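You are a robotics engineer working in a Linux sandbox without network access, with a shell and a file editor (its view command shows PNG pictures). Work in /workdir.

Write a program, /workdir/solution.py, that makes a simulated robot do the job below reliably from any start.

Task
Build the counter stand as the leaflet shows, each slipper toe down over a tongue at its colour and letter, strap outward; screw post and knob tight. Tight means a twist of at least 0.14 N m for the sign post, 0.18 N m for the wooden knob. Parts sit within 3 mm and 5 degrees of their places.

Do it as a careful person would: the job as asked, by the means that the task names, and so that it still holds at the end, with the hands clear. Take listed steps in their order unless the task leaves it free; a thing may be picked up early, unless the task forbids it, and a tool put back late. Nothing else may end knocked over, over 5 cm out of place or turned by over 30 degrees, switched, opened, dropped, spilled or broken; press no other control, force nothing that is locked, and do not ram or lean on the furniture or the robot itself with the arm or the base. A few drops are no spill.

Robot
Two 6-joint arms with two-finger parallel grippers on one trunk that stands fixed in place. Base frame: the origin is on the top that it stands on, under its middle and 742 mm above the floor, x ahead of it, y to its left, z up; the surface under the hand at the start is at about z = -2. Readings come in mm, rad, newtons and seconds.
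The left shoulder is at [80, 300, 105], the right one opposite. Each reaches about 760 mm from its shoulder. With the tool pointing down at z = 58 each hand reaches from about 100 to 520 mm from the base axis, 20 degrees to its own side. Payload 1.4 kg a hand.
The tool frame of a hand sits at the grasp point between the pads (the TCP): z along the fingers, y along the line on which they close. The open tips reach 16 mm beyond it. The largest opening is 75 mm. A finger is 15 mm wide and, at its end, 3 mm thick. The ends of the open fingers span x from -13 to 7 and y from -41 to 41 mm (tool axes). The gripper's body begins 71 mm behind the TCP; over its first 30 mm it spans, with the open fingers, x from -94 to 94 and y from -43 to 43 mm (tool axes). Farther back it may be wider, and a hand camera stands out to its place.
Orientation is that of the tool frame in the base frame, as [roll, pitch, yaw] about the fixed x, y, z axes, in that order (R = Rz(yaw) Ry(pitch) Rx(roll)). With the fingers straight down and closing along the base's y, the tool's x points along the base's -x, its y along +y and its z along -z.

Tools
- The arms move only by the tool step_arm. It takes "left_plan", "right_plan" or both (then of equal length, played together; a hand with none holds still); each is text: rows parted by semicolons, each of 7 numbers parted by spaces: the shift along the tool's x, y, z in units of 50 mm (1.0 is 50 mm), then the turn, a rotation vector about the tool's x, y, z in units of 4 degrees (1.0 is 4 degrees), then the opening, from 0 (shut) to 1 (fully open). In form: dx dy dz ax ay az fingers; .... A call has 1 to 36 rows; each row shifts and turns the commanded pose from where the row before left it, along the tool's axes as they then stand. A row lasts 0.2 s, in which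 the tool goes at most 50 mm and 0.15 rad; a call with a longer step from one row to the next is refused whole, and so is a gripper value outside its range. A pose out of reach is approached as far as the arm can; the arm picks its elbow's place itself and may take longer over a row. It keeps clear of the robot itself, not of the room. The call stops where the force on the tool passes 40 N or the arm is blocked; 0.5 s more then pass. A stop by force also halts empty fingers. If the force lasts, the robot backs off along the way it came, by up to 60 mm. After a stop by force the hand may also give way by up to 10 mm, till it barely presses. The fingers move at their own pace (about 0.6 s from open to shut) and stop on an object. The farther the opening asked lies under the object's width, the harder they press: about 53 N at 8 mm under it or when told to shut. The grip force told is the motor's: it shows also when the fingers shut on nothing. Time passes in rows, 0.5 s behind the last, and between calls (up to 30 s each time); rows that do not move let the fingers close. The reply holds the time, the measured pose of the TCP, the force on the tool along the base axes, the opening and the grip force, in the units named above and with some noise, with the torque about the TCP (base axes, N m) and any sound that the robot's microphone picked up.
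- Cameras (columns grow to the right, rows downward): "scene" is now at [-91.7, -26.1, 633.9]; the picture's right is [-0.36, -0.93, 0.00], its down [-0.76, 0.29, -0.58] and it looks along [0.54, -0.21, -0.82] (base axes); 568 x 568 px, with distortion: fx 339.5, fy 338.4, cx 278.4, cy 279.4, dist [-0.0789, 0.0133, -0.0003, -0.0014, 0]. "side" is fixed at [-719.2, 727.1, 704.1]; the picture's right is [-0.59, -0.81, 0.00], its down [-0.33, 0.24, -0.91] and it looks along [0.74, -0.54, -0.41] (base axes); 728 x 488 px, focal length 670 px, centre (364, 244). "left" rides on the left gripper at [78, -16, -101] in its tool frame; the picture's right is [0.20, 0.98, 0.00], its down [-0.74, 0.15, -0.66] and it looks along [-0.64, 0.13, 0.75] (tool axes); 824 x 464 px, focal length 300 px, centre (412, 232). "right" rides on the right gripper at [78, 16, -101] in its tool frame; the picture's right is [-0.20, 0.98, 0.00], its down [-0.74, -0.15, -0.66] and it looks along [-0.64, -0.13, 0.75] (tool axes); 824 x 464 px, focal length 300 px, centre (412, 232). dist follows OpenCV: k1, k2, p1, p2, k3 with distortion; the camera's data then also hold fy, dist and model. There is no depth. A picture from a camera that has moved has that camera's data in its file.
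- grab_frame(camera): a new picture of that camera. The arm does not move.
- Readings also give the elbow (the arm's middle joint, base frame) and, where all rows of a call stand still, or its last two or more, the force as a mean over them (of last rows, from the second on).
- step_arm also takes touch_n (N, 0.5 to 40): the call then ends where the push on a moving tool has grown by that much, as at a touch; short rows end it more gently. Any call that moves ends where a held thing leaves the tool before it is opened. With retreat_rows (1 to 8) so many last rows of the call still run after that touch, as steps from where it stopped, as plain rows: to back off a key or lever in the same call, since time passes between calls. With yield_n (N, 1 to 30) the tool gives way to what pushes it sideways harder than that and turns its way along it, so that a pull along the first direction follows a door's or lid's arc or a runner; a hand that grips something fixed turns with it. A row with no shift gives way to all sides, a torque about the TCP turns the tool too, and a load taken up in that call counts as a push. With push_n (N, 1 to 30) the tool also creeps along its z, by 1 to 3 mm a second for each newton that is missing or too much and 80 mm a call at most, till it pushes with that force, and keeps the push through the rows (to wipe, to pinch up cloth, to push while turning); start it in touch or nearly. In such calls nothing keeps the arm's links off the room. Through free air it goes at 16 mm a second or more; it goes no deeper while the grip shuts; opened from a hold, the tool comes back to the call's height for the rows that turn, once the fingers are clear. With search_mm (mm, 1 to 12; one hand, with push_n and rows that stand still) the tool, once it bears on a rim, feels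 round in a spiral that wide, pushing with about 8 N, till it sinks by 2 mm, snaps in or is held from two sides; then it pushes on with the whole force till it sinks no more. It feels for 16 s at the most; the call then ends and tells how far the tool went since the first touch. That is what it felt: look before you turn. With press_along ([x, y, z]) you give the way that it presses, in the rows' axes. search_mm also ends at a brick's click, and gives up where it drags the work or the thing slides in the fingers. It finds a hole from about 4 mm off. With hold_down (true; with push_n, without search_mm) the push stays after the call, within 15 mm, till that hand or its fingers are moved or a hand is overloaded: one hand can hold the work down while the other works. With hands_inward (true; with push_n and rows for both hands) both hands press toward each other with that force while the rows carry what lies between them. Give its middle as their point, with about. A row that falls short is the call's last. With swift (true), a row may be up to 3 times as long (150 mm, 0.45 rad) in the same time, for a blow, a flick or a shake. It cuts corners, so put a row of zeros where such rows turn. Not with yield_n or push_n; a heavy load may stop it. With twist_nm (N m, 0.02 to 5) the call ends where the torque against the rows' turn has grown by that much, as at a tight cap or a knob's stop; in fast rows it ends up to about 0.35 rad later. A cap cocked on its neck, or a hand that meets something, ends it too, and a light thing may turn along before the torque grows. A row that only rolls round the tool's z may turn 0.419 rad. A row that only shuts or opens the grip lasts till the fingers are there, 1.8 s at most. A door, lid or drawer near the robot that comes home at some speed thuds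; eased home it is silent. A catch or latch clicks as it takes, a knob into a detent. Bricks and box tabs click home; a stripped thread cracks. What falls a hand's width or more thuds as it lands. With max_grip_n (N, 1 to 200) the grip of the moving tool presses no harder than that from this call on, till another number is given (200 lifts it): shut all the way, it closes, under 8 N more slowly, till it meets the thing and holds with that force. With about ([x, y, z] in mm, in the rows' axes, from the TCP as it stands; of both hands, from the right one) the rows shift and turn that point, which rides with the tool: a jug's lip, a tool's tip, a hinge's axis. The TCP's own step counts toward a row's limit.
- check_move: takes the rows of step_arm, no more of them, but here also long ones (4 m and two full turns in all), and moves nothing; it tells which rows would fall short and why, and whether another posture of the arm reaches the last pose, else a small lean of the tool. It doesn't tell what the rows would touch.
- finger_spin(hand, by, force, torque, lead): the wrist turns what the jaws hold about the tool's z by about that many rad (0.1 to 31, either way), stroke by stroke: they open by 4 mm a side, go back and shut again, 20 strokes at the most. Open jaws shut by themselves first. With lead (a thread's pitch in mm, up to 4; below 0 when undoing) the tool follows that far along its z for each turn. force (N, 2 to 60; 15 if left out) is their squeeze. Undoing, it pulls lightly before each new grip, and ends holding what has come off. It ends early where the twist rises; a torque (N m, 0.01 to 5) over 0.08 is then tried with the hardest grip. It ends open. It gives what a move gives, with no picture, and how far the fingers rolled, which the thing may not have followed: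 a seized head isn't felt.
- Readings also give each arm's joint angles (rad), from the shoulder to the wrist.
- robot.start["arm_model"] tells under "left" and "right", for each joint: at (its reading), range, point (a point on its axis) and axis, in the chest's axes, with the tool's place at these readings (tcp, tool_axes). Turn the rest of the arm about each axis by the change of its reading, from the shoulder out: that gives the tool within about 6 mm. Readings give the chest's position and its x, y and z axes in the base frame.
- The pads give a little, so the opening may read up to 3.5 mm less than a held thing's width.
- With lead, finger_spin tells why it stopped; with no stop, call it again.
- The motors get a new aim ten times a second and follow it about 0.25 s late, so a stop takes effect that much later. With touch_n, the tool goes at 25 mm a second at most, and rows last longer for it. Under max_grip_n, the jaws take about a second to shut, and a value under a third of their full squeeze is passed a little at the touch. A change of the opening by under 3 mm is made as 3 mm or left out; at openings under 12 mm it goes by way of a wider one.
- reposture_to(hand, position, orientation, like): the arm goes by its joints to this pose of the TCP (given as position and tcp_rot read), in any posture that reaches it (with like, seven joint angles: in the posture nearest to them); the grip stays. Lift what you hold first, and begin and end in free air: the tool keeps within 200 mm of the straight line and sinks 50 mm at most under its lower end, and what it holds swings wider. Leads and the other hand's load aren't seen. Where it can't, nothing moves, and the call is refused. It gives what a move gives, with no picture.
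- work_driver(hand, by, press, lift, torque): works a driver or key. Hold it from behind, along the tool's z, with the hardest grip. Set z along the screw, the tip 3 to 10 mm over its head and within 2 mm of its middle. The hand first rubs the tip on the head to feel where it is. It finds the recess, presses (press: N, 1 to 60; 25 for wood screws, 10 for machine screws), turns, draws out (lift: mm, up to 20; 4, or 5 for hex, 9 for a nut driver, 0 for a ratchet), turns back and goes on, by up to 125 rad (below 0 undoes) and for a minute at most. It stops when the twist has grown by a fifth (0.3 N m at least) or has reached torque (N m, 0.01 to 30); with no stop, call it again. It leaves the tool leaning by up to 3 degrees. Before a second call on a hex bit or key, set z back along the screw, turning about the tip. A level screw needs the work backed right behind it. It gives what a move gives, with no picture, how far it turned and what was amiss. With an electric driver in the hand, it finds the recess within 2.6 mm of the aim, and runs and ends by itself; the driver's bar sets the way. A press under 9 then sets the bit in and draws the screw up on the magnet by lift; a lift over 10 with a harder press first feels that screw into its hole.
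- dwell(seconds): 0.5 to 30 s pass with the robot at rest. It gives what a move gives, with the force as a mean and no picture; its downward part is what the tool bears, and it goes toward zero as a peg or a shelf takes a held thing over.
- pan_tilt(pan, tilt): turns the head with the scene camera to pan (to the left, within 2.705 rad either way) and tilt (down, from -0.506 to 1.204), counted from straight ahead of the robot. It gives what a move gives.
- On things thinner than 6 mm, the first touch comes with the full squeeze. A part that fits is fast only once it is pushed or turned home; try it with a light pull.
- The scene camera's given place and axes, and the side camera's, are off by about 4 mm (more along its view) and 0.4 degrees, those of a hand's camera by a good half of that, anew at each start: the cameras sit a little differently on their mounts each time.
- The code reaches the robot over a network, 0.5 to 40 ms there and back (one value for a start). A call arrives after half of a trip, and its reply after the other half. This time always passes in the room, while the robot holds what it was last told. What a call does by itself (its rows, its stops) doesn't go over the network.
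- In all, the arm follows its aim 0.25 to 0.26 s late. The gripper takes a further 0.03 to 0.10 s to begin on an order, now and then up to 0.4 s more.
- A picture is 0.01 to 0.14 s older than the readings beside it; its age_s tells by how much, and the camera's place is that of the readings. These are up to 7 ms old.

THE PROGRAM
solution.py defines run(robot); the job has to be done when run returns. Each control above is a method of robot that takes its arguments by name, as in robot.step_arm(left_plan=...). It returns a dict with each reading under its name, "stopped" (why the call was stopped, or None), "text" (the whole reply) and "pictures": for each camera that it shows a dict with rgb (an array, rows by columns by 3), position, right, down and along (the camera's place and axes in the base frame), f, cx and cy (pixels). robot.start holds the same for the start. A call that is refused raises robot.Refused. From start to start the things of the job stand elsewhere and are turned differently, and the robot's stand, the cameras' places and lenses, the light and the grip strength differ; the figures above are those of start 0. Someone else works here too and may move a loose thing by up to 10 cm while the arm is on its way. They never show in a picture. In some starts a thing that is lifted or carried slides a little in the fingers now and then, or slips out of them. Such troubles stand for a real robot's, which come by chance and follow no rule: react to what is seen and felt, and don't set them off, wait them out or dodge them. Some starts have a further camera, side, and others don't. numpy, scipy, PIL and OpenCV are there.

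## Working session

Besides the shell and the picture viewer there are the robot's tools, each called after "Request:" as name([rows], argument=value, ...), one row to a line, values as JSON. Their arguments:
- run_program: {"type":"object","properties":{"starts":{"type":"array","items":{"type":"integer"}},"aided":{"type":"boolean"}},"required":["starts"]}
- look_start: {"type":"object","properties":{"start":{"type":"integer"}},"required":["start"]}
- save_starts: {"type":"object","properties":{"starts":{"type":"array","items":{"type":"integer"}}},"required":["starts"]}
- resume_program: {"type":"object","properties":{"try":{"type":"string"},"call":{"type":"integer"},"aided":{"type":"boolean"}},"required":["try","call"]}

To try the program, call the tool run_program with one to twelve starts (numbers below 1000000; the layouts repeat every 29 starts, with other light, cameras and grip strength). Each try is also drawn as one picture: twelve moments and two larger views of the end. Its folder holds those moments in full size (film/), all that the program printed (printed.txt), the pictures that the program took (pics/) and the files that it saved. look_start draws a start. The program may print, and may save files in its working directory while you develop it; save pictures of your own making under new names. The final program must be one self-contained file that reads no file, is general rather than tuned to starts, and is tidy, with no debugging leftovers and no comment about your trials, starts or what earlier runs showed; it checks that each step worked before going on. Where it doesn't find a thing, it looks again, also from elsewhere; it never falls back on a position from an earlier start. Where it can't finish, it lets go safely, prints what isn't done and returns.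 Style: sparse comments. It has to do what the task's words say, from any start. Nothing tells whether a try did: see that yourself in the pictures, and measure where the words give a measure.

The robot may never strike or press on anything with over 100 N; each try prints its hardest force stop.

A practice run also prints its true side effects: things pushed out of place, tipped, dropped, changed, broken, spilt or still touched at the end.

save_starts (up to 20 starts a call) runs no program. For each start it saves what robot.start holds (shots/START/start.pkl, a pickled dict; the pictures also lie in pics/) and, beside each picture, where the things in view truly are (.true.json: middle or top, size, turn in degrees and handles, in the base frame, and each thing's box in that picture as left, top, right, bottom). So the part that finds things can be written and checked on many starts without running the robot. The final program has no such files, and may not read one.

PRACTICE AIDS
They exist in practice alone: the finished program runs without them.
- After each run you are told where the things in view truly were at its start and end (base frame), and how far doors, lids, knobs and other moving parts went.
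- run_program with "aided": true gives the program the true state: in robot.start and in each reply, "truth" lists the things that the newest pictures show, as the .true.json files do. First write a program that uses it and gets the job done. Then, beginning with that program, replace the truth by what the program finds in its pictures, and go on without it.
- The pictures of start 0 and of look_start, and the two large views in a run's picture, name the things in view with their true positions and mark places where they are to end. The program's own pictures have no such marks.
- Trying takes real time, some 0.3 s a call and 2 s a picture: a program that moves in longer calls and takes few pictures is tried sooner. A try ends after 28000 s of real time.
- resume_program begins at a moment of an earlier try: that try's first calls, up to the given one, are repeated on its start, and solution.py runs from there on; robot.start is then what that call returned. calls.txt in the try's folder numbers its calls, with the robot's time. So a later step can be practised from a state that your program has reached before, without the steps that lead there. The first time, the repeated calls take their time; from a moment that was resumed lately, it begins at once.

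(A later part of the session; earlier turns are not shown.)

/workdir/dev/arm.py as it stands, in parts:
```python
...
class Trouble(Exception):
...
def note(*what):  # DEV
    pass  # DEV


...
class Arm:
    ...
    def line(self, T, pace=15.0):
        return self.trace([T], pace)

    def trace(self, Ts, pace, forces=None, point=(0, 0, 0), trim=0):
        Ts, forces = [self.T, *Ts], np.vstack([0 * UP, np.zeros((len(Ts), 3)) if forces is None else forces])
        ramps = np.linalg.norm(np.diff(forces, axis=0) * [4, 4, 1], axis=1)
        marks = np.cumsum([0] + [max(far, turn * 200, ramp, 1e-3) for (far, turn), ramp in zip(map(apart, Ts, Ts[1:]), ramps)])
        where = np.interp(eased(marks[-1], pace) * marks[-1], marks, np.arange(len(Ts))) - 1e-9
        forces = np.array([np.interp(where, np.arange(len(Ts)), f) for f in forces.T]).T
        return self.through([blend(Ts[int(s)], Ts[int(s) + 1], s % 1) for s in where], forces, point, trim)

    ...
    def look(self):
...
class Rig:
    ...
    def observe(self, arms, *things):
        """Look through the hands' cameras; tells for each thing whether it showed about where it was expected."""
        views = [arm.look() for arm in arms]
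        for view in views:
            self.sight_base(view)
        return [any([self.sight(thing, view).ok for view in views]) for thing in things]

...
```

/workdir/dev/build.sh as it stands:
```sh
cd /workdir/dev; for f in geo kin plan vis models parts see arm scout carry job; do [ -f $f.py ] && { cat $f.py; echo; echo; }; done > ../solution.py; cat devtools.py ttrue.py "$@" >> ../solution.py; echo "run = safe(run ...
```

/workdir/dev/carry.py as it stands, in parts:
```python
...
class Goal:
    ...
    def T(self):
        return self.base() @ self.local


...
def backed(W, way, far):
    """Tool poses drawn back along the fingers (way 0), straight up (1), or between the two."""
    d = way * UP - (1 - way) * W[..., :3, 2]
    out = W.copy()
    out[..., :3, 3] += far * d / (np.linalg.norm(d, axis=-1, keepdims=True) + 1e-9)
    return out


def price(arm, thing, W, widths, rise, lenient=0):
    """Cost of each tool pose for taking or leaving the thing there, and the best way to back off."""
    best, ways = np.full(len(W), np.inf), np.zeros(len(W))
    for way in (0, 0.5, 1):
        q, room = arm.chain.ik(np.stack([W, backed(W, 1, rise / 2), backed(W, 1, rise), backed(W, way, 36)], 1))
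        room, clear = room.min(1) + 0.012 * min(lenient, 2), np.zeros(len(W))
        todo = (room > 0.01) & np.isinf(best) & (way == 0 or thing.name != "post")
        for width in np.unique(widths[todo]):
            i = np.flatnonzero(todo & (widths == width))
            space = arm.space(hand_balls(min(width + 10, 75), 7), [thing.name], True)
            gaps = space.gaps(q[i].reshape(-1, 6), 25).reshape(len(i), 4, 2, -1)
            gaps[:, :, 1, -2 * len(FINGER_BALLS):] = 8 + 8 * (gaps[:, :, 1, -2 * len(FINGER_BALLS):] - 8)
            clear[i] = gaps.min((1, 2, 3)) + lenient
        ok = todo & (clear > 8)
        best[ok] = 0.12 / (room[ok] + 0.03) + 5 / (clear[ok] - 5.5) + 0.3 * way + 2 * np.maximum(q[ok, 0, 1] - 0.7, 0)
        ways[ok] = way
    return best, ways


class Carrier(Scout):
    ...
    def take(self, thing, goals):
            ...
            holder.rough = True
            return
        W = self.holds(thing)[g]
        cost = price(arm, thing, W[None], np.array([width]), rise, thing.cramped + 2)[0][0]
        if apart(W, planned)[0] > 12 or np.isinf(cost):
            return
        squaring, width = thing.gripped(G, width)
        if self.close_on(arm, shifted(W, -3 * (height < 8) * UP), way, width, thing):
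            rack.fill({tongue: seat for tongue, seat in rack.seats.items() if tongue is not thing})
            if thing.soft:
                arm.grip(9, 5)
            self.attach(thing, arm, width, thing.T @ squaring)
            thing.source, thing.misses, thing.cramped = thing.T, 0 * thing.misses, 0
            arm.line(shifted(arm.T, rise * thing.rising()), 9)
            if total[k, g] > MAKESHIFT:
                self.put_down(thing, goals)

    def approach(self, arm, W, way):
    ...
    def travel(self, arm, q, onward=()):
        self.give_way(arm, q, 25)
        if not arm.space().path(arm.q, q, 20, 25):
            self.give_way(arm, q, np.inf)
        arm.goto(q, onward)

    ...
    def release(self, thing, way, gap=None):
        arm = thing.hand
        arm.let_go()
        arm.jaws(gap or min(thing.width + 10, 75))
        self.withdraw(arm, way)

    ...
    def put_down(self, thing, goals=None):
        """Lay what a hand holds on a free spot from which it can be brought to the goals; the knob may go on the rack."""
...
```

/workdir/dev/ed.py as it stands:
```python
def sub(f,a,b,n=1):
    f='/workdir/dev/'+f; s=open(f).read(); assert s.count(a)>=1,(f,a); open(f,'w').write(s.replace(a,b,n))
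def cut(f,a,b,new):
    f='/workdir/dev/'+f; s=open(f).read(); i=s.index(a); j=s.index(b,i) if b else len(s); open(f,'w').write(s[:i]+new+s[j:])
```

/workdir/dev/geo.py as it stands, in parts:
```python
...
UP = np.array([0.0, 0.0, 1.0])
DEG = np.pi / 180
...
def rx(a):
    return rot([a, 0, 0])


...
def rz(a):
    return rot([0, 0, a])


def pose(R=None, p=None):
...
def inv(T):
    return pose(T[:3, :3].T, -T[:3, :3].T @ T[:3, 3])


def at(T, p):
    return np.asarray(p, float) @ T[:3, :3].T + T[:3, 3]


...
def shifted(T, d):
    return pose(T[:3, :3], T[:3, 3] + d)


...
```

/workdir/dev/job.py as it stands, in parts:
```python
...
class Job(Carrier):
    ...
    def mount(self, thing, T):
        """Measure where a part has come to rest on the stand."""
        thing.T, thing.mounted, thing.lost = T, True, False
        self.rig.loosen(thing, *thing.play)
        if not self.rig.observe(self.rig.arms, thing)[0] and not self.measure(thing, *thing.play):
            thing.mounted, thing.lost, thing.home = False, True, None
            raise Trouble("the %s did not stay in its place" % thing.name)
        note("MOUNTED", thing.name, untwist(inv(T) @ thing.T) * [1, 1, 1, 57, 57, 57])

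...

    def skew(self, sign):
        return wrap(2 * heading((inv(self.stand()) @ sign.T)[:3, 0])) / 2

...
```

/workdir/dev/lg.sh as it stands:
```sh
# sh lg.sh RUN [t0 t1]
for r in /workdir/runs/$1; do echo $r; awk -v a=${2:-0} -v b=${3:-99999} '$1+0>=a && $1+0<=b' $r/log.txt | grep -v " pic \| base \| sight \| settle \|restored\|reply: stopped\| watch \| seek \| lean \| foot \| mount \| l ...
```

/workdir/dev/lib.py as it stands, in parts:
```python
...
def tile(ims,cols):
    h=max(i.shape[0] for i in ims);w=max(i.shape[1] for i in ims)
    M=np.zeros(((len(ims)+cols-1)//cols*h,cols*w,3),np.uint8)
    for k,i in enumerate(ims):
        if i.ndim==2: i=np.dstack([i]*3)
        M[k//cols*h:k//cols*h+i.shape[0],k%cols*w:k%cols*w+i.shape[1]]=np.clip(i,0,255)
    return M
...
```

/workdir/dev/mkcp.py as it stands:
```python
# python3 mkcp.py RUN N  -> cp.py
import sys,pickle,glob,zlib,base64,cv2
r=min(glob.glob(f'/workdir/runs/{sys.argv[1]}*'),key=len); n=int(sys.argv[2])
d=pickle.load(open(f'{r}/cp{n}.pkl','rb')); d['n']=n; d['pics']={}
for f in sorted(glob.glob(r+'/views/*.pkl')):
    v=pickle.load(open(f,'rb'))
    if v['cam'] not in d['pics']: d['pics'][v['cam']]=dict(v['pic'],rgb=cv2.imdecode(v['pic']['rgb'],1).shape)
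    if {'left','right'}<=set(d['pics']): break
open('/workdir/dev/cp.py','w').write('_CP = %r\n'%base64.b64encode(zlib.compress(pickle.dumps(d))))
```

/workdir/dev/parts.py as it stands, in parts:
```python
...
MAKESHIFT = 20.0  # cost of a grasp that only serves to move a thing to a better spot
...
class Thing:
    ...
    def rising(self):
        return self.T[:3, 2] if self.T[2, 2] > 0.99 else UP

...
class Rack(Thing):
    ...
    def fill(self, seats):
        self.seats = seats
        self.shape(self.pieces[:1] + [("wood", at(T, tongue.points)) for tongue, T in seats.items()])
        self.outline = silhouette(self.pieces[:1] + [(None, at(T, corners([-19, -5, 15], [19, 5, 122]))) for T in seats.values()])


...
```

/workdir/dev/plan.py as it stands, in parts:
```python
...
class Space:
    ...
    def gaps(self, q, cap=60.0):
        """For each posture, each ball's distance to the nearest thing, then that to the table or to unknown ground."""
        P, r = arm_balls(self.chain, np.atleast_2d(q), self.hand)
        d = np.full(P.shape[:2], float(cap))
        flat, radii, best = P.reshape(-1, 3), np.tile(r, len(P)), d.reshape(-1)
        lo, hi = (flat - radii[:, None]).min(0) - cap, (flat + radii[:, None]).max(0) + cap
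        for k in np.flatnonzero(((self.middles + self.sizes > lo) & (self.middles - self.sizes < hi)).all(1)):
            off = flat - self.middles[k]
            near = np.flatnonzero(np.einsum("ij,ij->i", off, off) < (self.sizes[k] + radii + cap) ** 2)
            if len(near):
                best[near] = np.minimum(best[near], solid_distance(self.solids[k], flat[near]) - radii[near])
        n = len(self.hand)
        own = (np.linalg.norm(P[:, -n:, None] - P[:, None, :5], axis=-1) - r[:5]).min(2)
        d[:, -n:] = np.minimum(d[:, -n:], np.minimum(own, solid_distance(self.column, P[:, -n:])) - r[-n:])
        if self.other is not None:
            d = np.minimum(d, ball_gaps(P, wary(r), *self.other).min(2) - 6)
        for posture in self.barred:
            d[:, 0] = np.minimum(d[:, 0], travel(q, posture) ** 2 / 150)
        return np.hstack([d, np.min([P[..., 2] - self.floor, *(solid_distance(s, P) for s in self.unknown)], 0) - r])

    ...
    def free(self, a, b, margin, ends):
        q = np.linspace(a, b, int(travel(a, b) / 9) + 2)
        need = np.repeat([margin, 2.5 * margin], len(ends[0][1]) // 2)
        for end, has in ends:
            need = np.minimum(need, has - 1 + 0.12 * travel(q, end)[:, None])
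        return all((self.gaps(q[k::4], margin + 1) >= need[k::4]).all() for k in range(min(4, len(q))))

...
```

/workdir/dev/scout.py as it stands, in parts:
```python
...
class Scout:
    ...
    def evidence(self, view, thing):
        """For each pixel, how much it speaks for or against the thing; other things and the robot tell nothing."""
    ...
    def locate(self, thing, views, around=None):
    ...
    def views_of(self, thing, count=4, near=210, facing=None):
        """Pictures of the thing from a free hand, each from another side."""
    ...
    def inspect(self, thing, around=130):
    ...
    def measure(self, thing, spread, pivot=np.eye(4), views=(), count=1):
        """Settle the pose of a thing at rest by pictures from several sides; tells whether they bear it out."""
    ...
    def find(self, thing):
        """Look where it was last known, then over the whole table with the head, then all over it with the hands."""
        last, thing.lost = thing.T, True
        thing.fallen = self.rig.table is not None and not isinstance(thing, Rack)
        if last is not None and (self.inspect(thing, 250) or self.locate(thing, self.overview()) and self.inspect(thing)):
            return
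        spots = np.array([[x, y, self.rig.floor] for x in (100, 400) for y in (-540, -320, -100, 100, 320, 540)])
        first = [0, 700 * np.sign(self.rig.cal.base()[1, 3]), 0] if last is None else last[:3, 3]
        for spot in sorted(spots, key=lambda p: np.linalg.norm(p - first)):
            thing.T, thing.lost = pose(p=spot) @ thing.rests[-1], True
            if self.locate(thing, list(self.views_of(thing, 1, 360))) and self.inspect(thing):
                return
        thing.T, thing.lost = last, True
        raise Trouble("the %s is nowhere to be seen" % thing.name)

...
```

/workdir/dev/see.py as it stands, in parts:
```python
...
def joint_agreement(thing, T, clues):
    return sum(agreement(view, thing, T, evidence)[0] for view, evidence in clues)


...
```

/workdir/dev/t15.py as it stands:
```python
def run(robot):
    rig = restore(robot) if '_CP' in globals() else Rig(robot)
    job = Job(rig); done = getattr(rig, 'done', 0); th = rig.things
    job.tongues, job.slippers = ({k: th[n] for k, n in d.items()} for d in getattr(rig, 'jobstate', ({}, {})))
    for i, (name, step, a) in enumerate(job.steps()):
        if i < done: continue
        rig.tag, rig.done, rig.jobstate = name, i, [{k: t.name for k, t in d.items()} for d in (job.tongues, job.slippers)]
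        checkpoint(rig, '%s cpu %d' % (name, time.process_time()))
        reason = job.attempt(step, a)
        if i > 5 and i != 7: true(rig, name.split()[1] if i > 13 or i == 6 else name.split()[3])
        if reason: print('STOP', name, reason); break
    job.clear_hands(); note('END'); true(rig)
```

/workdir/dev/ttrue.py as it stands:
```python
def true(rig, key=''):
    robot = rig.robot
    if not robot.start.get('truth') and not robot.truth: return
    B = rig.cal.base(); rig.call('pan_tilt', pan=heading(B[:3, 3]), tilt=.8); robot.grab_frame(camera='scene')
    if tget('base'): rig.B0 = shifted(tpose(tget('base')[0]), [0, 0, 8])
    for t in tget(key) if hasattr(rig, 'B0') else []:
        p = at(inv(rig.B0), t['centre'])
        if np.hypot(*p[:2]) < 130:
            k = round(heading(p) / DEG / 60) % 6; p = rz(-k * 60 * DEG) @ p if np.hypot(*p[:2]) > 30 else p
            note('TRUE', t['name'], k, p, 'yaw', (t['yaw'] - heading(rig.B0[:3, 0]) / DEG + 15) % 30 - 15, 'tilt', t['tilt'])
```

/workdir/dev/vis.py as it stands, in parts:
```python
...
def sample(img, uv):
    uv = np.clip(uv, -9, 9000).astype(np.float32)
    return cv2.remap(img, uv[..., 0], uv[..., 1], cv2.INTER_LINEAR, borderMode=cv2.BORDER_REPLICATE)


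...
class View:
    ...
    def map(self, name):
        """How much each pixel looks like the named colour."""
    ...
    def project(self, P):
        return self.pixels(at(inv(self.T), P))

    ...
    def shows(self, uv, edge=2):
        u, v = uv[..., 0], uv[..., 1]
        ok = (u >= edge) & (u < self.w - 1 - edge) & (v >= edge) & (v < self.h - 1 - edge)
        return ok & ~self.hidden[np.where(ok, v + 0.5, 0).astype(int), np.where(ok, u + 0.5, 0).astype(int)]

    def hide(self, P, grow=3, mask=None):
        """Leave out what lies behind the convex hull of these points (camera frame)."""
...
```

```bash
cd /workdir/dev; sed -n '23,59p' plan.py; sed -n '/    def look/,/^$/p;/    def trace/,/^$/p;/    def line/,/^$/p;/    def let_go/,/^$/p;/    def lose/,/^$/p;/    def observe/,/^$/p;/    def sight(/,/^$/p;/    def fit(/,/^$/p;/    def visible/,/^$/p' arm.py; sed -n '/^def sample/,/^$/p' vis.py; sed -n '/    def watch/,/^$/p' carry.py
```

```text
    return np.sqrt((out * out).sum(-1)) + np.minimum(d.max(-1), 0)


def ball_gaps(P, r, Q, s):
    return np.sqrt(np.maximum((P * P).sum(-1)[..., None] - 2 * P @ Q.T + (Q * Q).sum(-1), 0)) - r[:, None] - s


def ray_entry(solid, eye, D, grow):
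    """Share of each ray eye + t D at which it enters the solid, or infinity."""
    T, half, round_ = solid
    o, d, half = (eye - T[:3, 3]) @ T[:3, :3], D @ T[:3, :3] + 1e-9, half + grow
    ends = np.sort([(-half - o) / d, (half - o) / d], 0)
    first, last = ends[0].max(1), ends[1].min(1)
    if round_:
        a, b = (d[:, :2] ** 2).sum(1), d[:, :2] @ o[:2]
        root = np.sqrt(np.maximum(b * b - a * (o[:2] @ o[:2] - half[0] ** 2), 0))
        first, last = np.maximum(first, (-b - root) / a), np.minimum(last, (root - b) / a)
    return np.where((first < last) & (last > 0), first, np.inf)


ARM_BALLS = {
    1: balls([0, 0, -220], [0, 0, 0], 45, 6, 55),
    2: np.vstack([balls([-200, 0, 0], [-170, 0, 0], 50, 2), balls([-130, 0, 0], [0, 0, 0], 38, 5, 42)]),
    3: np.array([[-35, 0, 35, 34], [0, 0, 65, 42], [0, 0, 0, 38]], float),
}


PALM_BALLS = np.vstack([balls([-44, 0, -140], [-44, 0, -108], 36, 2), balls([-24, -30, -84], [-24, 30, -84], 20, 3),
                        balls([-72, -28, -83], [-72, 28, -83], 21, 3), balls([0, 0, -112], [55, 0, -104], 12, 4, 20),
                        [[82, -12, -105, 24], [82, 12, -105, 24]]])
FINGER_BALLS = np.vstack([balls([4, 1.5, 12], [2, 3, -10], 4.5, 4, 6), balls([-7, 1.5, 10], [-21, 3, -11], 4.5, 4, 6),
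                          balls([-1, 5, -22], [-5, 10, -58], 9, 3, 15), balls([-25, 5, -22], [-58, 10, -66], 9, 4, 17),
                          [[-25, 10, -52, 14], [-84, 11, -68, 14]]])
FINGERTIPS = np.array([[x, s * y, z] for x, y, z in ((7, 2, 16), (0, 2, 15.4), (-13.7, 2.5, 8.8), (8, 6, -12), (-29, 6, -12))
                       for s in (1, -1)])


    def let_go(self):
        thing, self.held = self.held, None
        thing.T, thing.hand = thing.place, None
        thing.squash(np.eye(4), 1)
        return thing

    def lose(self):
        thing = self.let_go()
        thing.lost = True
        raise Trouble("the %s slipped out of the fingers" % thing.name)

    def line(self, T, pace=15.0):
        return self.trace([T], pace)

    def trace(self, Ts, pace, forces=None, point=(0, 0, 0), trim=0):
        Ts, forces = [self.T, *Ts], np.vstack([0 * UP, np.zeros((len(Ts), 3)) if forces is None else forces])
        ramps = np.linalg.norm(np.diff(forces, axis=0) * [4, 4, 1], axis=1)
        marks = np.cumsum([0] + [max(far, turn * 200, ramp, 1e-3) for (far, turn), ramp in zip(map(apart, Ts, Ts[1:]), ramps)])
        where = np.interp(eased(marks[-1], pace) * marks[-1], marks, np.arange(len(Ts))) - 1e-9
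        forces = np.array([np.interp(where, np.arange(len(Ts)), f) for f in forces.T]).T
        return self.through([blend(Ts[int(s)], Ts[int(s) + 1], s % 1) for s in where], forces, point, trim)

    def look(self):
        pic = self.rig.robot.grab_frame(camera=self.name)["pictures"][self.name]
        view = View(pic, self.cast)
        for hull in hand_hulls(self.chain.side, self.gap):
            view.hide(at(inv(self.mount()), hull))
        view.T, view.arm = self.camera(), self
        view.balls = arm_balls(self.other.chain, self.other.q, hand_balls(self.other.gap))
        self.rig.record(view, pic, self)  # DEV
        return view

    def visible(self, eye, P, balls, names, colour=None):
        """Which points are neither behind something else nor in front of something of the same colour."""
        D = P - eye
        ok = np.ones(len(P), bool)
        groups = [(t.name, t.colour, t.solids(t.place)) for t in self.things.values() if t.T is not None and not t.lost]
        for owner, shade, solids in groups + [("base", None, [drum(self.cal.base(), BASE_R, -BASE_H, 0)])]:
            alike = colour is not None and (shade == colour or {shade, colour} == {"wood", "orange"})
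            for solid in solids * (owner not in names):
                ok &= ray_entry(solid, eye, D, 1.0 if shade else -1.0) > (9 if alike else 1)
        C, r = balls[0] - eye, balls[1] + 1
        t = np.clip(D @ C.T / (D * D).sum(1)[:, None], 0, 1)
        return ok & ((C * C).sum(1) - 2 * t * (D @ C.T) + t * t * (D * D).sum(1)[:, None] > r * r).all(1)

    def fit(self, thing, view, guess, prior, reach=6):
        names = [t.name for t in (thing, *thing.seats)]
        return Fit(self.screened(thing.outline, guess, view, names, thing.colour), view, guess, prior, reach)

    def sight(self, thing, view, share=0.5):
        """Correct the poses of a loosened thing and of the arms by a picture from a hand that has not moved since."""
        cal, arm = self.cal, view.arm

    def observe(self, arms, *things):
        """Look through the hands' cameras; tells for each thing whether it showed about where it was expected."""
        views = [arm.look() for arm in arms]
        for view in views:
            self.sight_base(view)
        return [any([self.sight(thing, view).ok for view in views]) for thing in things]

def sample(img, uv):
    uv = np.clip(uv, -9, 9000).astype(np.float32)
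    return cv2.remap(img, uv[..., 0], uv[..., 1], cv2.INTER_LINEAR, borderMode=cv2.BORDER_REPLICATE)

    def watch(self, arm, points, names, postures):
        """Bring the idle hand's camera to where it sees the points from another side than the working hand's does."""
        rig, watcher, middle = self.rig, arm.other, np.mean(points, 0)
        own, (P, r) = unit(middle - arm.camera()[:3, 3]), arm.balls(np.array(postures))
        avoid = P, r + 25
        q, C = (a[:900] for a in watcher.viewpoints(points, 140, 480, 0, 70, count=20000))
        room = watcher.space()
        room.other = avoid
        q, C = np.vstack([watcher.q, q]), np.vstack([[watcher.camera()], C])
        free = np.concatenate([room.clearance(some, 27) > 26 for some in np.array_split(q, len(q) // 60 + 1)])
        stay, free[0] = free[0] and watcher.frames(points), True
        q, eyes = q[free], C[free, :3, 3]
        far = np.linalg.norm(middle - eyes, axis=1)
        rays = (middle - eyes) / far[:, None]
        cost = far / 150 + 2.5 * (rays @ own) ** 2 + travel(q, watcher.q) / 1500
        cost += 3 * np.maximum(0.4 - np.abs(rays @ arm.T[:3, 1]), 0)
        cost += sum(3 * ramp(rays @ ray, 0.7, 0.95) for colour, ray in rig.backdrops if colour == arm.held.colour)
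        cost[0] += -0.8 if stay else 99
        body = arm_balls(arm.chain, arm.q, hand_balls(arm.gap))
        order = np.argsort(cost)[:150]
        q, cost = q[order], cost[order]
        for weight, colour in ((4, None), (2, arm.held.colour)):
            cost += [weight * (1 - rig.visible(eye, points, body, names, colour).mean()) for eye in eyes[order]]
        note("watch", len(free), free.sum(), cost.min())
        if not (stay and order[cost.argmin()] == 0) and not watcher.take_best(q[order != 0], cost[order != 0], 24):
            watcher.park(postures)
```

```bash
cd /workdir/dev; grep -n "price(" *.py | grep -v "^f[0-9]\|^t[0-9]\|^p[0-9]\|^q" ; sed -n '/    def fingertip/,/^$/p;/    def regrasp/,/^$/p' job.py; cat fall.sh; (time sh fall.sh) > /tmp/fall_before.txt 2>&1; tail -40 /tmp/fall_before.txt | cut -c1-200
```

```text
carry.py:33:def price(arm, thing, W, widths, rise, lenient=0):
carry.py:61:        cost, ways = price(arm, thing, W, widths, rise, lenient)
carry.py:65:            cost[ok] += np.where(np.isinf(price(arm, thing, W[ok], widths[ok], 0, lenient)[0]), forfeit, 0)
carry.py:124:        costs, ways = zip(*(price(arm, thing, W, thing.widths, self.rise(thing), thing.cramped) for arm in self.rig.arms))
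carry.py:168:        cost = price(arm, thing, W[None], np.array([width]), rise, thing.cramped + 2)[0][0]
carry.py:332:        cost, ways = price(arm, thing, T @ inv(thing.grip), np.full(n, thing.width), 30, 2)
carry.py:396:        costs = [(price(arm, thing, T @ thing.grasps, thing.widths, thing.lift)[0] + v).min()
job.py:165:        costs = price(slipper.hand, slipper, ends @ inv(slipper.grip), np.full(len(ends), slipper.width), 0, 2)[0]
job.py:275:        prices = np.array([[price(arm, thing, T @ grasps, widths, 0) for T in stages] for arm in self.rig.arms])
job.py:392:            cost, ways = price(arm, thing, np.array([A @ pose(rz(a)) @ G for a in angles]), np.full(9, width + 8), 0)
    def fingertip(self, thing, path):
        """The arm, its poses and the corner of its shut fingers best suited to follow a path over the top of the thing."""
        n, options = 15000, []
        R = Rot.from_euler("ZYZ", self.rig.rng.uniform([0, 115, 0], [360, 180, 360], (n, 3)) * DEG).as_matrix()
        tips, W = FINGERTIPS[(R[:, 2] @ FINGERTIPS.T).argmin(1)], np.tile(np.eye(4), (len(path), n, 1, 1))
        W[..., :3, :3], W[..., :3, 3] = R, path[:, None] - np.einsum("nij,nj->ni", R, tips)
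        for arm in self.rig.arms:
            (q, room), space = arm.chain.ik(W), arm.space(hand_balls(0, 14), [thing.name], True)
            clear = np.where((room.min(0) > 0.03) & (tips[:, 2] > 0), 25.0, 0)
            for postures in q:
                if clear.max() > 8:
                    clear[clear > 8] = np.minimum(clear[clear > 8], space.clearance(postures[clear > 8], 25))
            options += [(25 / (clear[i] - 5) + 0.2 / (room[:, i].min() + 0.03) + 2 * R[i, 2, 2], arm, W[:, i], tips[i])
                        for i in np.flatnonzero(clear > 8)]
        return min(options, key=lambda option: option[0], default=())[1:]

    def regrasp(self, thing, stages, grasps, widths, costs):
        """Bring up the hand best suited to lead a mounted thing through the stages; gives it, its grasp and its ways."""
        prices = np.array([[price(arm, thing, T @ grasps, widths, 0) for T in stages] for arm in self.rig.arms])
        total = prices[:, :, 0].sum(1) + costs
        for _ in range(4):
            k, g = np.unravel_index(total.argmin(), total.shape)
            if np.isinf(total[k, g]):
                break
            arm, ways = self.rig.arms[k], prices[k, :, 1, g]
            self.set_jaws(arm, opening(widths[g]))
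            with suppress(Blocked):
                self.approach(arm, stages[0] @ grasps[g], ways[0])
                return arm, g, ways
            total[k] += 3 * (np.abs(grasps - grasps[g]).max((1, 2)) < 0.4)
            for arm in self.rig.arms:
                self.get_clear(arm)
        return None

export OMP_NUM_THREADS=1 OPENBLAS_NUM_THREADS=1; (timeout 550 python3 f2.py 0 1 2 3 4 5 6 7 8 9 10 11 41 13 14 > /tmp/fa.txt 2>&1 &  timeout 550 python3 f2.py 15 16 17 18 19 20 21 22 23 24 25 26 27 28 > /tmp/fb.txt 2>&1; wait); cat /tmp/fa.txt /tmp/fb.txt | sed 's/\] 6 [^|]*|/]/'
0 [ 394. -194.] lr[64]l[18]0 r3 NO(inf,1.0) lr[18]2 rl[64]r4^30 l0 | r1/126 r[20]4t r[32]3/113 19s
1 [402. 194.] lr[18]0 r0 lr1 NO(inf,0.7) lr[18]1 l1 | l2/126 l1 l[32]2/119 14s
2 [ 406. -135.] l[64]r1 rl[18]1 rl4^30 lr[18]0 rl[18]0 l1 | rl[25]r1/126 r[20]l[20]1 r[32]3/119 23s
3 [ 366. -195.] lr1 rl1 lr[18]1 NO(inf,0.5) lr[18]1 r1 | r2/125 r2t r5/113 14s
4 [ 360. -126.] rl[64]r[18]1 l[64]r1 rl[64]r3 lr[18]1 rl[18]0 l1 | r2/126 r[20]3t r5/119 19s
5 [519. 129.] lr[18]0 rl[18]0 lr3 rl[18]0 l1 lr[64]l1 | l2/108 r[20]l[20]0 SHIFT20/119 20s
6 [376. 105.] l[64]r[18]1 lrl[18]1 rl4^15 lr[64]l1 rl[18]1 lr[64]l[18]1 | r[25]l1/126 r[20]l[50]1 l[32]2/120 26s
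7 [ 538. -187.] lr[18]1 r1 rl[64]r[18]1 lr[18]1 rl[18]1 l1 | r2/108 rl[50]1 SHIFT20/119 16s
8 [355. 122.] l[64]r1 r[64]l1 r[64]l3^15 lr[18]1 rl[18]1 l[64]2 | r[25]l1/132 l[20]3t l[32]3/120 15s
9 [400. 150.] l[64]r[18]0 r0 lr1 rl[18]0 l1 l4^15 | r[25]l1/119 l1 l[32]2/119 13s
10 [ 551. -207.] lr[18]0 r1 l[64]r1 r[64]l[18]1 r[64]l1 l[64]r1 | r2/102 rl[50]1 SHIFT20/114 14s
11 [ 362. -169.] lr2 rl[18]1 NO(inf,0.8) lr[18]1 rl[18]1 l1 | r2/126 r2t r[32]4/114 15s
41 [422. 163.] lr[18]0 l[64]r1 rl[64]r[18]1 lr[18]3^15 rl[18]1 lr[64]l[18]0 | l1/126 l2t l[32]2/120 20s
13 [370. 180.] l[64]r[18]0 lr[18]1 r[64]l3^15 l[64]r1 rl[18]1 lr[64]l[18]2 | l2/126 !50NO(inf,0.9) l5/114 21s
14 [ 369. -143.] lr[18]0 r1 lr1 NO(inf,0.7) rl1 l1 | r1/132 !23r[20]l[20]1 r5/120 18s
15 [522. 144.] rl[18]0 l1 NO(inf,0.7) l1 lr[64]l4^30 lr[18]3^15 | l2/108 l[20]1 SHIFT20/119 20s
16 [ 390. -157.] r[64]2 l[64]r1 rl4^30 lr[18]1 rl[18]1 l1 | r1/132 r[20]3t r[32]3/119 14s
17 [360. 161.] lr[18]1 r[64]l1 r[64]l3^15 l[64]r1 rl[18]1 lr[64]l[18]1 | r[25]l2/126 l2t l5/114 19s
18 [375. 205.] lr[18]0 lr[18]1 r[64]l3^15 lr[64]l[18]1 rl[18]1 lr[64]l[18]1 | r[25]l2/126 l3t l[32]4/113 20s
19 [408. 137.] l[64]r1 rl1 NO(inf,0.7) lr[64]l[18]1 NO(inf,0.7) l[64]4^15 | r[25]l2/120 l2t SHIFT20/120 17s
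20 [ 279. -208.] lr[18]1 rl[18]0 lr1 NO(inf,0.7) r[64]l1 l2 | r2/114 !50SHIFT25 SHIFT20/102 19s
21 [418. 173.] lr[18]0 r0 lr2 rl[18]0 l1 lr[18]2 | r[25]l2/125 lr[50]1 l5/119 17s
22 [303. 133.] l[64]r[18]1 r[64]l1 r[64]l2 lr[18]1 rl[18]0 l[64]4^15 | r[25]l2/120 !25SHIFT28 l5/120 18s
23 [368. 265.] rl0 lr2 lr2 rl[64]r[18]0 l[64]r[18]1 l1 | l2/120 l[20]r[20]0 l5/107 17s
24 [393. 236.] l[64]r[18]0 lr[18]1 r[64]l3^15 lr[18]4^30 rl[18]1 lr[64]l[18]1 | r[25]l2/126 l3t l5/113 18s
25 [374. 160.] l[64]r1 lr[18]2 r[64]l3^15 lr[18]2 rl[18]1 lr[64]lr[64]LOOP | l2/126 l[20]r[20]1 l5/119 24s
26 [ 344. -181.] r[64]l1 l[64]r1 NO(inf,0.7) r[64]2 rl[64]r2 l1 | r2/126 r[20]3t r5/108 15s
27 [287. 230.] lr[18]1 r0 lr1 rl[18]1 lr[18]1 lr[18]1 | l2/113 l1 l[32]5/90 14s
28 [366. 133.] lr1 rl1 lr1 rl[64]r[18]0 lr[18]1 r0 | l1/126 l[20]r[20]0 SHIFT20/119 19s

real	4m54.296s
user	9m18.716s
sys	0m3.980s
```

```bash
cd /workdir/dev; mkdir -p bak056; cp geo.py kin.py plan.py vis.py models.py parts.py see.py arm.py scout.py carry.py job.py bak056/
cat > e.py <<'E'
from ed import *
sub('carry.py','''        todo = (room > 0.01) & np.isinf(best) & (way == 0 or thing.name != "post")
''','''        across = np.abs(((backed(W, way, 1) - W)[:, :3, 3] * W[:, :3, 1]).sum(1))
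        todo = (room > 0.01) & np.isinf(best) & (across < 0.25) & (way == 0 or thing.name != "post")
''')
sub('plan.py','''        need = np.repeat([margin, 2.5 * margin], len(ends[0][1]) // 2)
        for end, has in ends:
            need = np.minimum(need, has - 1 + 0.12 * travel(q, end)[:, None])
''','''        n = len(ends[0][1]) // 2
        # From a tight spot the way has to widen, save at the shoulder, which can't get away.
        need, widening = np.repeat([margin, 2.5 * margin], n), np.tile(0.12 * np.clip(np.arange(n) - 1, -0.3, 1), 2)
        for end, has in ends:
            need = np.minimum(need, np.maximum(has - 1 + widening * travel(q, end)[:, None], has - 15))
''')
sub('scout.py','''        spots = np.array([[x, y, self.rig.floor] for x in (100, 400) for y in (-540, -320, -100, 100, 320, 540)])
''','''        spots = np.array([[x + 100 * (abs(y) == 320), y, self.rig.floor]
                          for x in (100, 400) for y in (-540, -320, -100, 100, 320, 540)])
''')
sub('scout.py','''            if self.locate(thing, list(self.views_of(thing, 1, 360))) and self.inspect(thing):
                return
''','''            with suppress(Blocked):
                if self.locate(thing, list(self.views_of(thing, 1, 360))) and self.inspect(thing):
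                    return
''')
sub('job.py','''        if not self.rig.observe(self.rig.arms, thing)[0] and not self.measure(thing, *thing.play):
            thing.mounted''','''        seen = self.rig.observe(self.rig.arms, thing)[0] or self.measure(thing, *thing.play)
        if not (seen or isinstance(thing, Sign) and self.find_turn(thing, T)):
            thing.mounted''')
sub('job.py','''    def skew(self, sign):
''','''    def find_turn(self, sign, T):
        """Until the knob is tight, a touch sets the sign spinning on the post."""
        clues = [(view, self.evidence(view, sign)) for view in self.views_of(sign, 2)]
        sign.T = max((T @ pose(rz(a * DEG)) for a in range(-90, 90, 3)), key=lambda S: joint_agreement(sign, S, clues))
        return self.measure(sign, *sign.play)

    def skew(self, sign):
''')
sub('carry.py','''            rack.fill({tongue: seat for tongue, seat in rack.seats.items() if tongue is not thing})
            if thing.soft:''','''            if thing.soft:''')
sub('carry.py','''            arm.line(shifted(arm.T, rise * thing.rising()), 9)
            if total[k, g] > MAKESHIFT:
                self.put_down(thing, goals)
''','''            if holder is rack:
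                return self.draw_out(thing, rack, way)
            arm.line(shifted(arm.T, rise * thing.rising()), 9)
            if total[k, g] > MAKESHIFT:
                self.put_down(thing, goals)

    def draw_out(self, tongue, rack, way):
        """A tongue that binds takes the rack along; leant toward the rack's middle it comes free."""
        arm, start, seats = tongue.hand, tongue.hand.T, rack.seats
        before, foot = arm.look(), pose(rack.T[:3, :3], tongue.T[:3, 3])
        rack.fill({other: seat for other, seat in seats.items() if other is not tongue})
        for lean, early in ((1.2, 8), (3.5, 1), (5.5, 1)):
            leant = foot @ pose(rx(lean * DEG * np.sign(seats[tongue][1, 3]))) @ inv(foot) @ start
            arm.trace([shifted(leant, z * UP) for z in (early, tongue.lift)], 7)
            if not self.came_along(tongue, foot, before, arm.look()):
                return
            arm.line(start, 5)
        self.release(tongue, way)
        rack.fill(seats)
        rack.rough = True
        raise Trouble("the %s sticks in the rack" % tongue.name)

    def came_along(self, tongue, foot, before, after):
        """Whether the rack's top round the tongue has kept its place in the hand's picture rather than on the table."""
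        P = at(foot, np.mgrid[-34:35:2, -70:71:2, 17:18].reshape(3, -1).T)
        for view in (before, after):
            view.hide(at(inv(after.T) @ tongue.place, tongue.points), 6)
        uv, likeness = before.project(P), []
        for now in (uv, after.project(P)):
            shown = before.shows(uv) & after.shows(now)
            if shown.sum() < 200:
                return False
            shades = [sample(view.map("light"), where[None, shown])[0] for view, where in ((before, uv), (after, now))]
            likeness.append(np.corrcoef(shades)[0, 1])
        note("ALONG", *likeness, shown.sum())
        return likeness[0] > max(likeness[1] + 0.2, 0.7)
''')
E
python3 e.py; grep -n "MAKESHIFT" parts.py | head; sed -n '/    def glance/,/^$/p' scout.py | head -3; (time sh fall.sh) > /tmp/fall_after.txt 2>&1; diff <(sed 's/ [0-9]*s$//' /tmp/fall_before.txt) <(sed 's/ [0-9]*s$//' /tmp/fall_after.txt) | cut -c1-200
```

```text
3:MAKESHIFT = 20.0  # cost of a grasp that only serves to move a thing to a better spot
39:            clear |= costs >= MAKESHIFT
133:            grasps += fan(point, closing, [0, 1, 0], swings, round(np.ptp(reach)), MAKESHIFT + 3 + abs(middle[1] - 8) / 15)
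197:                              MAKESHIFT + abs(skew) / 10)
    def glance(self, thing):
        """See with the head's camera whether something has been moved, and if so look at it closely."""
        view = self.scene(np.clip(heading(thing.T[:3, 3] + self.rig.cal.base()[:3, 3]), -0.8, 0.8))
31,33c31,33
< real	4m54.296s
< user	9m18.716s
< sys	0m3.980s
---
> real	4m20.053s
> user	8m17.314s
> sys	0m2.949s
```

```bash
cd /workdir/dev; cat > e.py <<'E'
from ed import *
sub('plan.py','d[:, 0] = np.minimum(d[:, 0], travel(q, posture) ** 2 / 150)','d[:, 2] = np.minimum(d[:, 2], travel(q, posture) ** 2 / 150)')
E
python3 e.py; python3 mkcp.py 056_start220 197; sed 's/if i < done: continue/if i < done or i > 6: continue/' t15.py > t25.py; sh build.sh cp.py t25.py; sed -i 's/((1.2, 8), (3.5, 1)/((-1.5, 2), (3.5, 1)/' ../solution.py; grep -c "(-1.5, 2)" ../solution.py
```

```text
1
```

Request:
resume_program(try="056_start220", call=197)

```text
start 220: the program ran to its end; ended at 527 s after 103 calls; force stops 0; side effects: none; picture: runs/057_start220/film.png
truly, at the start (base frame, mm): stand base middle [360.0, 161.0, 18.0], turned -87.0 degrees; small orange right-foot slipper middle [377.0, -216.0, 22.0], turned 1.0 degrees; small orange left-foot slipper middle [425.0, 523.0, 22.0], turned 177.0 degrees; small purple right-foot slipper middle [199.0, 616.0, 22.0], turned -166.0 degrees; small purple left-foot slipper middle [553.0, -189.0, 22.0], turned 83.0 degrees; small teal right-foot slipper middle [225.0, -189.0, 22.0], turned -15.0 degrees; small teal left-foot slipper middle [324.0, 559.0, 22.0], turned 180.0 degrees; wooden tongue middle [215.0, 359.0, 64.0], turned -90.0 degrees; wooden tongue middle [249.0, 360.0, 64.0], turned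 -90.0 degrees; wooden tongue middle [289.0, 360.0, 64.0], turned -90.0 degrees; wooden tongue middle [335.0, 360.0, 64.0], turned -90.0 degrees; wooden tongue middle [375.0, 361.0, 64.0], turned -90.0 degrees; wooden tongue middle [409.0, 361.0, 64.0], turned -90.0 degrees; stand sign middle [133.0, -37.0, 23.0], turned 38.0 degrees; sign post middle [552.0, -5.0, 137.0], turned -70.0 degrees; wooden knob middle [387.0, -59.0, 12.0], turned 43.0 degrees
truly, at the end (base frame, mm): stand base middle [360.0, 161.0, 18.0], turned -87.0 degrees; small orange right-foot slipper middle [377.0, -216.0, 22.0], turned 1.0 degrees; small orange left-foot slipper middle [425.0, 523.0, 22.0], turned 177.0 degrees; small purple right-foot slipper middle [199.0, 616.0, 22.0], turned -166.0 degrees; small purple left-foot slipper middle [553.0, -189.0, 22.0], turned 83.0 degrees; small teal right-foot slipper middle [225.0, -189.0, 22.0], turned -15.0 degrees; small teal left-foot slipper middle [324.0, 559.0, 22.0], turned 180.0 degrees; wooden tongue middle [286.0, 198.0, 65.0], turned -117.0 degrees; wooden tongue middle [292.0, 116.0, 65.0], turned -56.0 degrees; wooden tongue middle [433.0, 124.0, 65.0], turned -117.0 degrees; wooden tongue middle [429.0, 205.0, 65.0], turned -56.0 degrees; wooden tongue middle [355.0, 242.0, 65.0], turned -177.0 degrees; wooden tongue middle [364.0, 81.0, 65.0], turned -177.0 degrees; stand sign middle [133.0, -37.0, 23.0], turned 38.0 degrees; sign post middle [552.0, -5.0, 137.0], turned -70.0 degrees; wooden knob middle [387.0, -59.0, 12.0], turned 43.0 degrees
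```

```bash
cd /workdir/dev; sh lg.sh 057_start220 | grep "TAKE\|ALONG\|TROUBLE\|MOUNTED\|closed"
```

```text
 352.0 TAKE tongue 2 left grasp 69 [0.0 0.0 93.0] [0.00 -0.34 -0.94] 36 cost 1.53 0.00 28.00
 365.3 closed 34.90 36 52.80 [-0.7 -0.1 -2.5] [0.2 -1.1 0.6 0.1 0.1 -0.0]
 367.5 ALONG 0.97 -0.06 709
 372.2 ALONG 0.03 0.94 729
 402.1 MOUNTED tongue 2 [0.02 -0.14 -0.41 0.17 0.01 0.51]
 403.9 TAKE tongue 5 left grasp 71 [0.0 0.0 93.0] [0.00 -0.17 -0.98] 36 cost 1.70 0.00 28.00
 417.5 closed 34.90 36 53.10 [-0.7 -0.2 -2.3] [-0.6 -0.1 -1.1 0.1 -0.1 0.1]
 419.6 ALONG 0.09 0.23 930
 462.3 MOUNTED tongue 5 [-0.24 -0.10 -0.65 -0.02 -0.10 -0.31]
 463.8 TAKE tongue 6 left grasp 71 [0.0 0.0 93.0] [0.00 -0.17 -0.98] 36 cost 1.60 0.00 28.00
 474.1 closed 34.90 36 53.50 [-0.3 0.5 -1.9] [-0.3 0.5 -1.9 0.0 0.2 -0.1]
 476.2 ALONG 0.02 0.95 960
 514.6 MOUNTED tongue 6 [-0.23 0.01 0.12 -0.34 -0.07 0.47]
```

```bash
cd /workdir/dev; python3 mkcp.py 056_start225 728; sed 's/if i < done: continue/if i < done or i > 15: continue/' t15.py > t25.py; cat >> t25.py <<'E'
_rel = Job.release
def _rel2(self, thing, way, gap=None):
    note('RELEASE', thing.name, way, thing.hand.T[:3, 1], thing.hand.T[:3, 2])
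    _rel(self, thing, way, gap)
Job.release = _rel2
_al = Job.align_sign
def _al2(self, sign, short=DEG):
    _al(self, sign, short)
    note('PRETEND'); self.mount(sign, sign.T @ pose(rz(50 * DEG))); note('FOUND', self.skew(sign) / DEG)
Job.align_sign = _al2
E
sh build.sh cp.py t25.py
```

```text
(no output)
```

Request:
resume_program(try="056_start225", call=728)

```text
start 225: the program ran to its end; ended at 1568 s after 88 calls; force stops 0; side effects: none; picture: runs/058_start225/film.png
truly, at the start (base frame, mm): stand base middle [303.0, 133.0, 13.0], turned -82.0 degrees; small orange right-foot slipper middle [349.0, -294.0, 17.0], turned 3.0 degrees; small orange left-foot slipper middle [384.0, 479.0, 17.0], turned -169.0 degrees; small purple right-foot slipper middle [114.0, 534.0, 17.0], turned -118.0 degrees; small purple left-foot slipper middle [573.0, -242.0, 17.0], turned 60.0 degrees; small teal right-foot slipper middle [166.0, -164.0, 17.0], turned -23.0 degrees; small teal left-foot slipper middle [263.0, 482.0, 17.0], turned -178.0 degrees; wooden tongue middle [162.0, 318.0, 60.0], turned -84.0 degrees; wooden tongue middle [196.0, 322.0, 60.0], turned -84.0 degrees; wooden tongue middle [236.0, 327.0, 60.0], turned -84.0 degrees; wooden tongue middle [281.0, 332.0, 60.0], turned -84.0 degrees; wooden tongue middle [321.0, 336.0, 60.0], turned -84.0 degrees; wooden tongue middle [355.0, 340.0, 60.0], turned -84.0 degrees; stand sign middle [518.0, 148.0, 18.0], turned 24.0 degrees; sign post middle [547.0, 1.0, 133.0], turned -117.0 degrees; wooden knob middle [344.0, -145.0, 7.0], turned -27.0 degrees
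truly, at the end (base frame, mm): stand base middle [303.0, 133.0, 13.0], turned -82.0 degrees; small orange right-foot slipper middle [210.0, 156.0, 99.0], turned 69.0 degrees; small orange left-foot slipper middle [222.0, 82.0, 99.0], turned 127.0 degrees; small purple right-foot slipper middle [329.0, 41.0, 99.0], turned -171.0 degrees; small purple left-foot slipper middle [391.0, 98.0, 100.0], turned -112.0 degrees; small teal right-foot slipper middle [377.0, 191.0, 100.0], turned -52.0 degrees; small teal left-foot slipper middle [277.0, 224.0, 97.0], turned 6.0 degrees; wooden tongue middle [287.0, 216.0, 62.0], turned -172.0 degrees; wooden tongue middle [235.0, 81.0, 61.0], turned -52.0 degrees; wooden tongue middle [223.0, 162.0, 61.0], turned 68.0 degrees; wooden tongue middle [382.0, 102.0, 61.0], turned -112.0 degrees; wooden tongue middle [318.0, 49.0, 61.0], turned -172.0 degrees; wooden tongue middle [369.0, 186.0, 61.0], turned -52.0 degrees; stand sign middle [303.0, 133.0, 237.0], turned 61.0 degrees; sign post middle [303.0, 133.0, 147.0], turned -38.0 degrees; wooden knob middle [344.0, -145.0, 7.0], turned -27.0 degrees
```

```bash
cd /workdir/dev; sh lg.sh 058_start225
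```

```text
/workdir/runs/058_start225
1398.1 CHECKPOINT 728 the sign cpu 1
1399.9 TAKE sign left grasp 41 [-40.0 0.0 34.0] [-0.34 0.00 -0.94] 20 cost 9.64 0.00 16.00
1417.2 closed 19.30 20 55.90 [2.3 0.0 -0.6] [-0.23 0.51 0.07 -0.02 0.17 -0.24]
1418.9 PASS sign to right 488 [40.0 0.0 25.0] [0.50 -0.87 0.00] 50 6.83 8.82
1441.9 closed 50.00 50 55.90 [-1.1 4.6 -4.6] [-1.9 1.0 -3.3 0.3 -0.5 -0.6]
1445.2 PASS sign to left 73 [-40.0 0.0 25.0] [0.87 0.50 0.00] 50 5.60 8.05
1475.8 closed 49.10 50 55.80 [0.2 2.5 -0.4] [0.34 -0.84 0.88 -0.09 0.03 -0.13]
1495.3 DESYNC right [15.6 -20.6 29.4 -9.7 7.1 -13.0] 4.92 0.01
1496.1 SLID sign [-1.8 1.7 0.3 -1.3 -3.4 -0.8] 0.79 0.69
1502.5 SLID sign [-0.46 -0.74 0.91 0.05 0.03 -0.34] 0.68 0.48
1502.5 feel 1 4
1516.1 seat 0 [0.4 0.0 -12.5] [0.1 -1.5 3.2]
1516.1 SLID sign [-1.7 1.4 -0.0 -0.6 -0.6 -0.1] 0.68 0.51
1516.1 seated? [0.6 -0.4 -11.9]
1516.1 sign down [0.6 -0.4 47.1] [0.1 -1.5 3.2]
1523.7 sign down [0.6 1.4 21.9] [0.1 -0.6 -3.5]
1526.6 sign down [1.2 0.2 0.5] [1.3 1.8 -0.7]
1526.6 RELEASE sign 0.00 [0.01 -0.00 1.00] [0.60 -0.80 -0.01]
1530.1 MOUNTED sign [0.51 0.43 -0.72 -0.65 0.03 0.34]
1530.1 sign off -0.67 0.00
1530.1 PRETEND
1557.3 MOUNTED sign [-0.0 -0.0 1.0 0.2 -0.1 -86.8]
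1557.3 FOUND -36.97
1568.2 END
```

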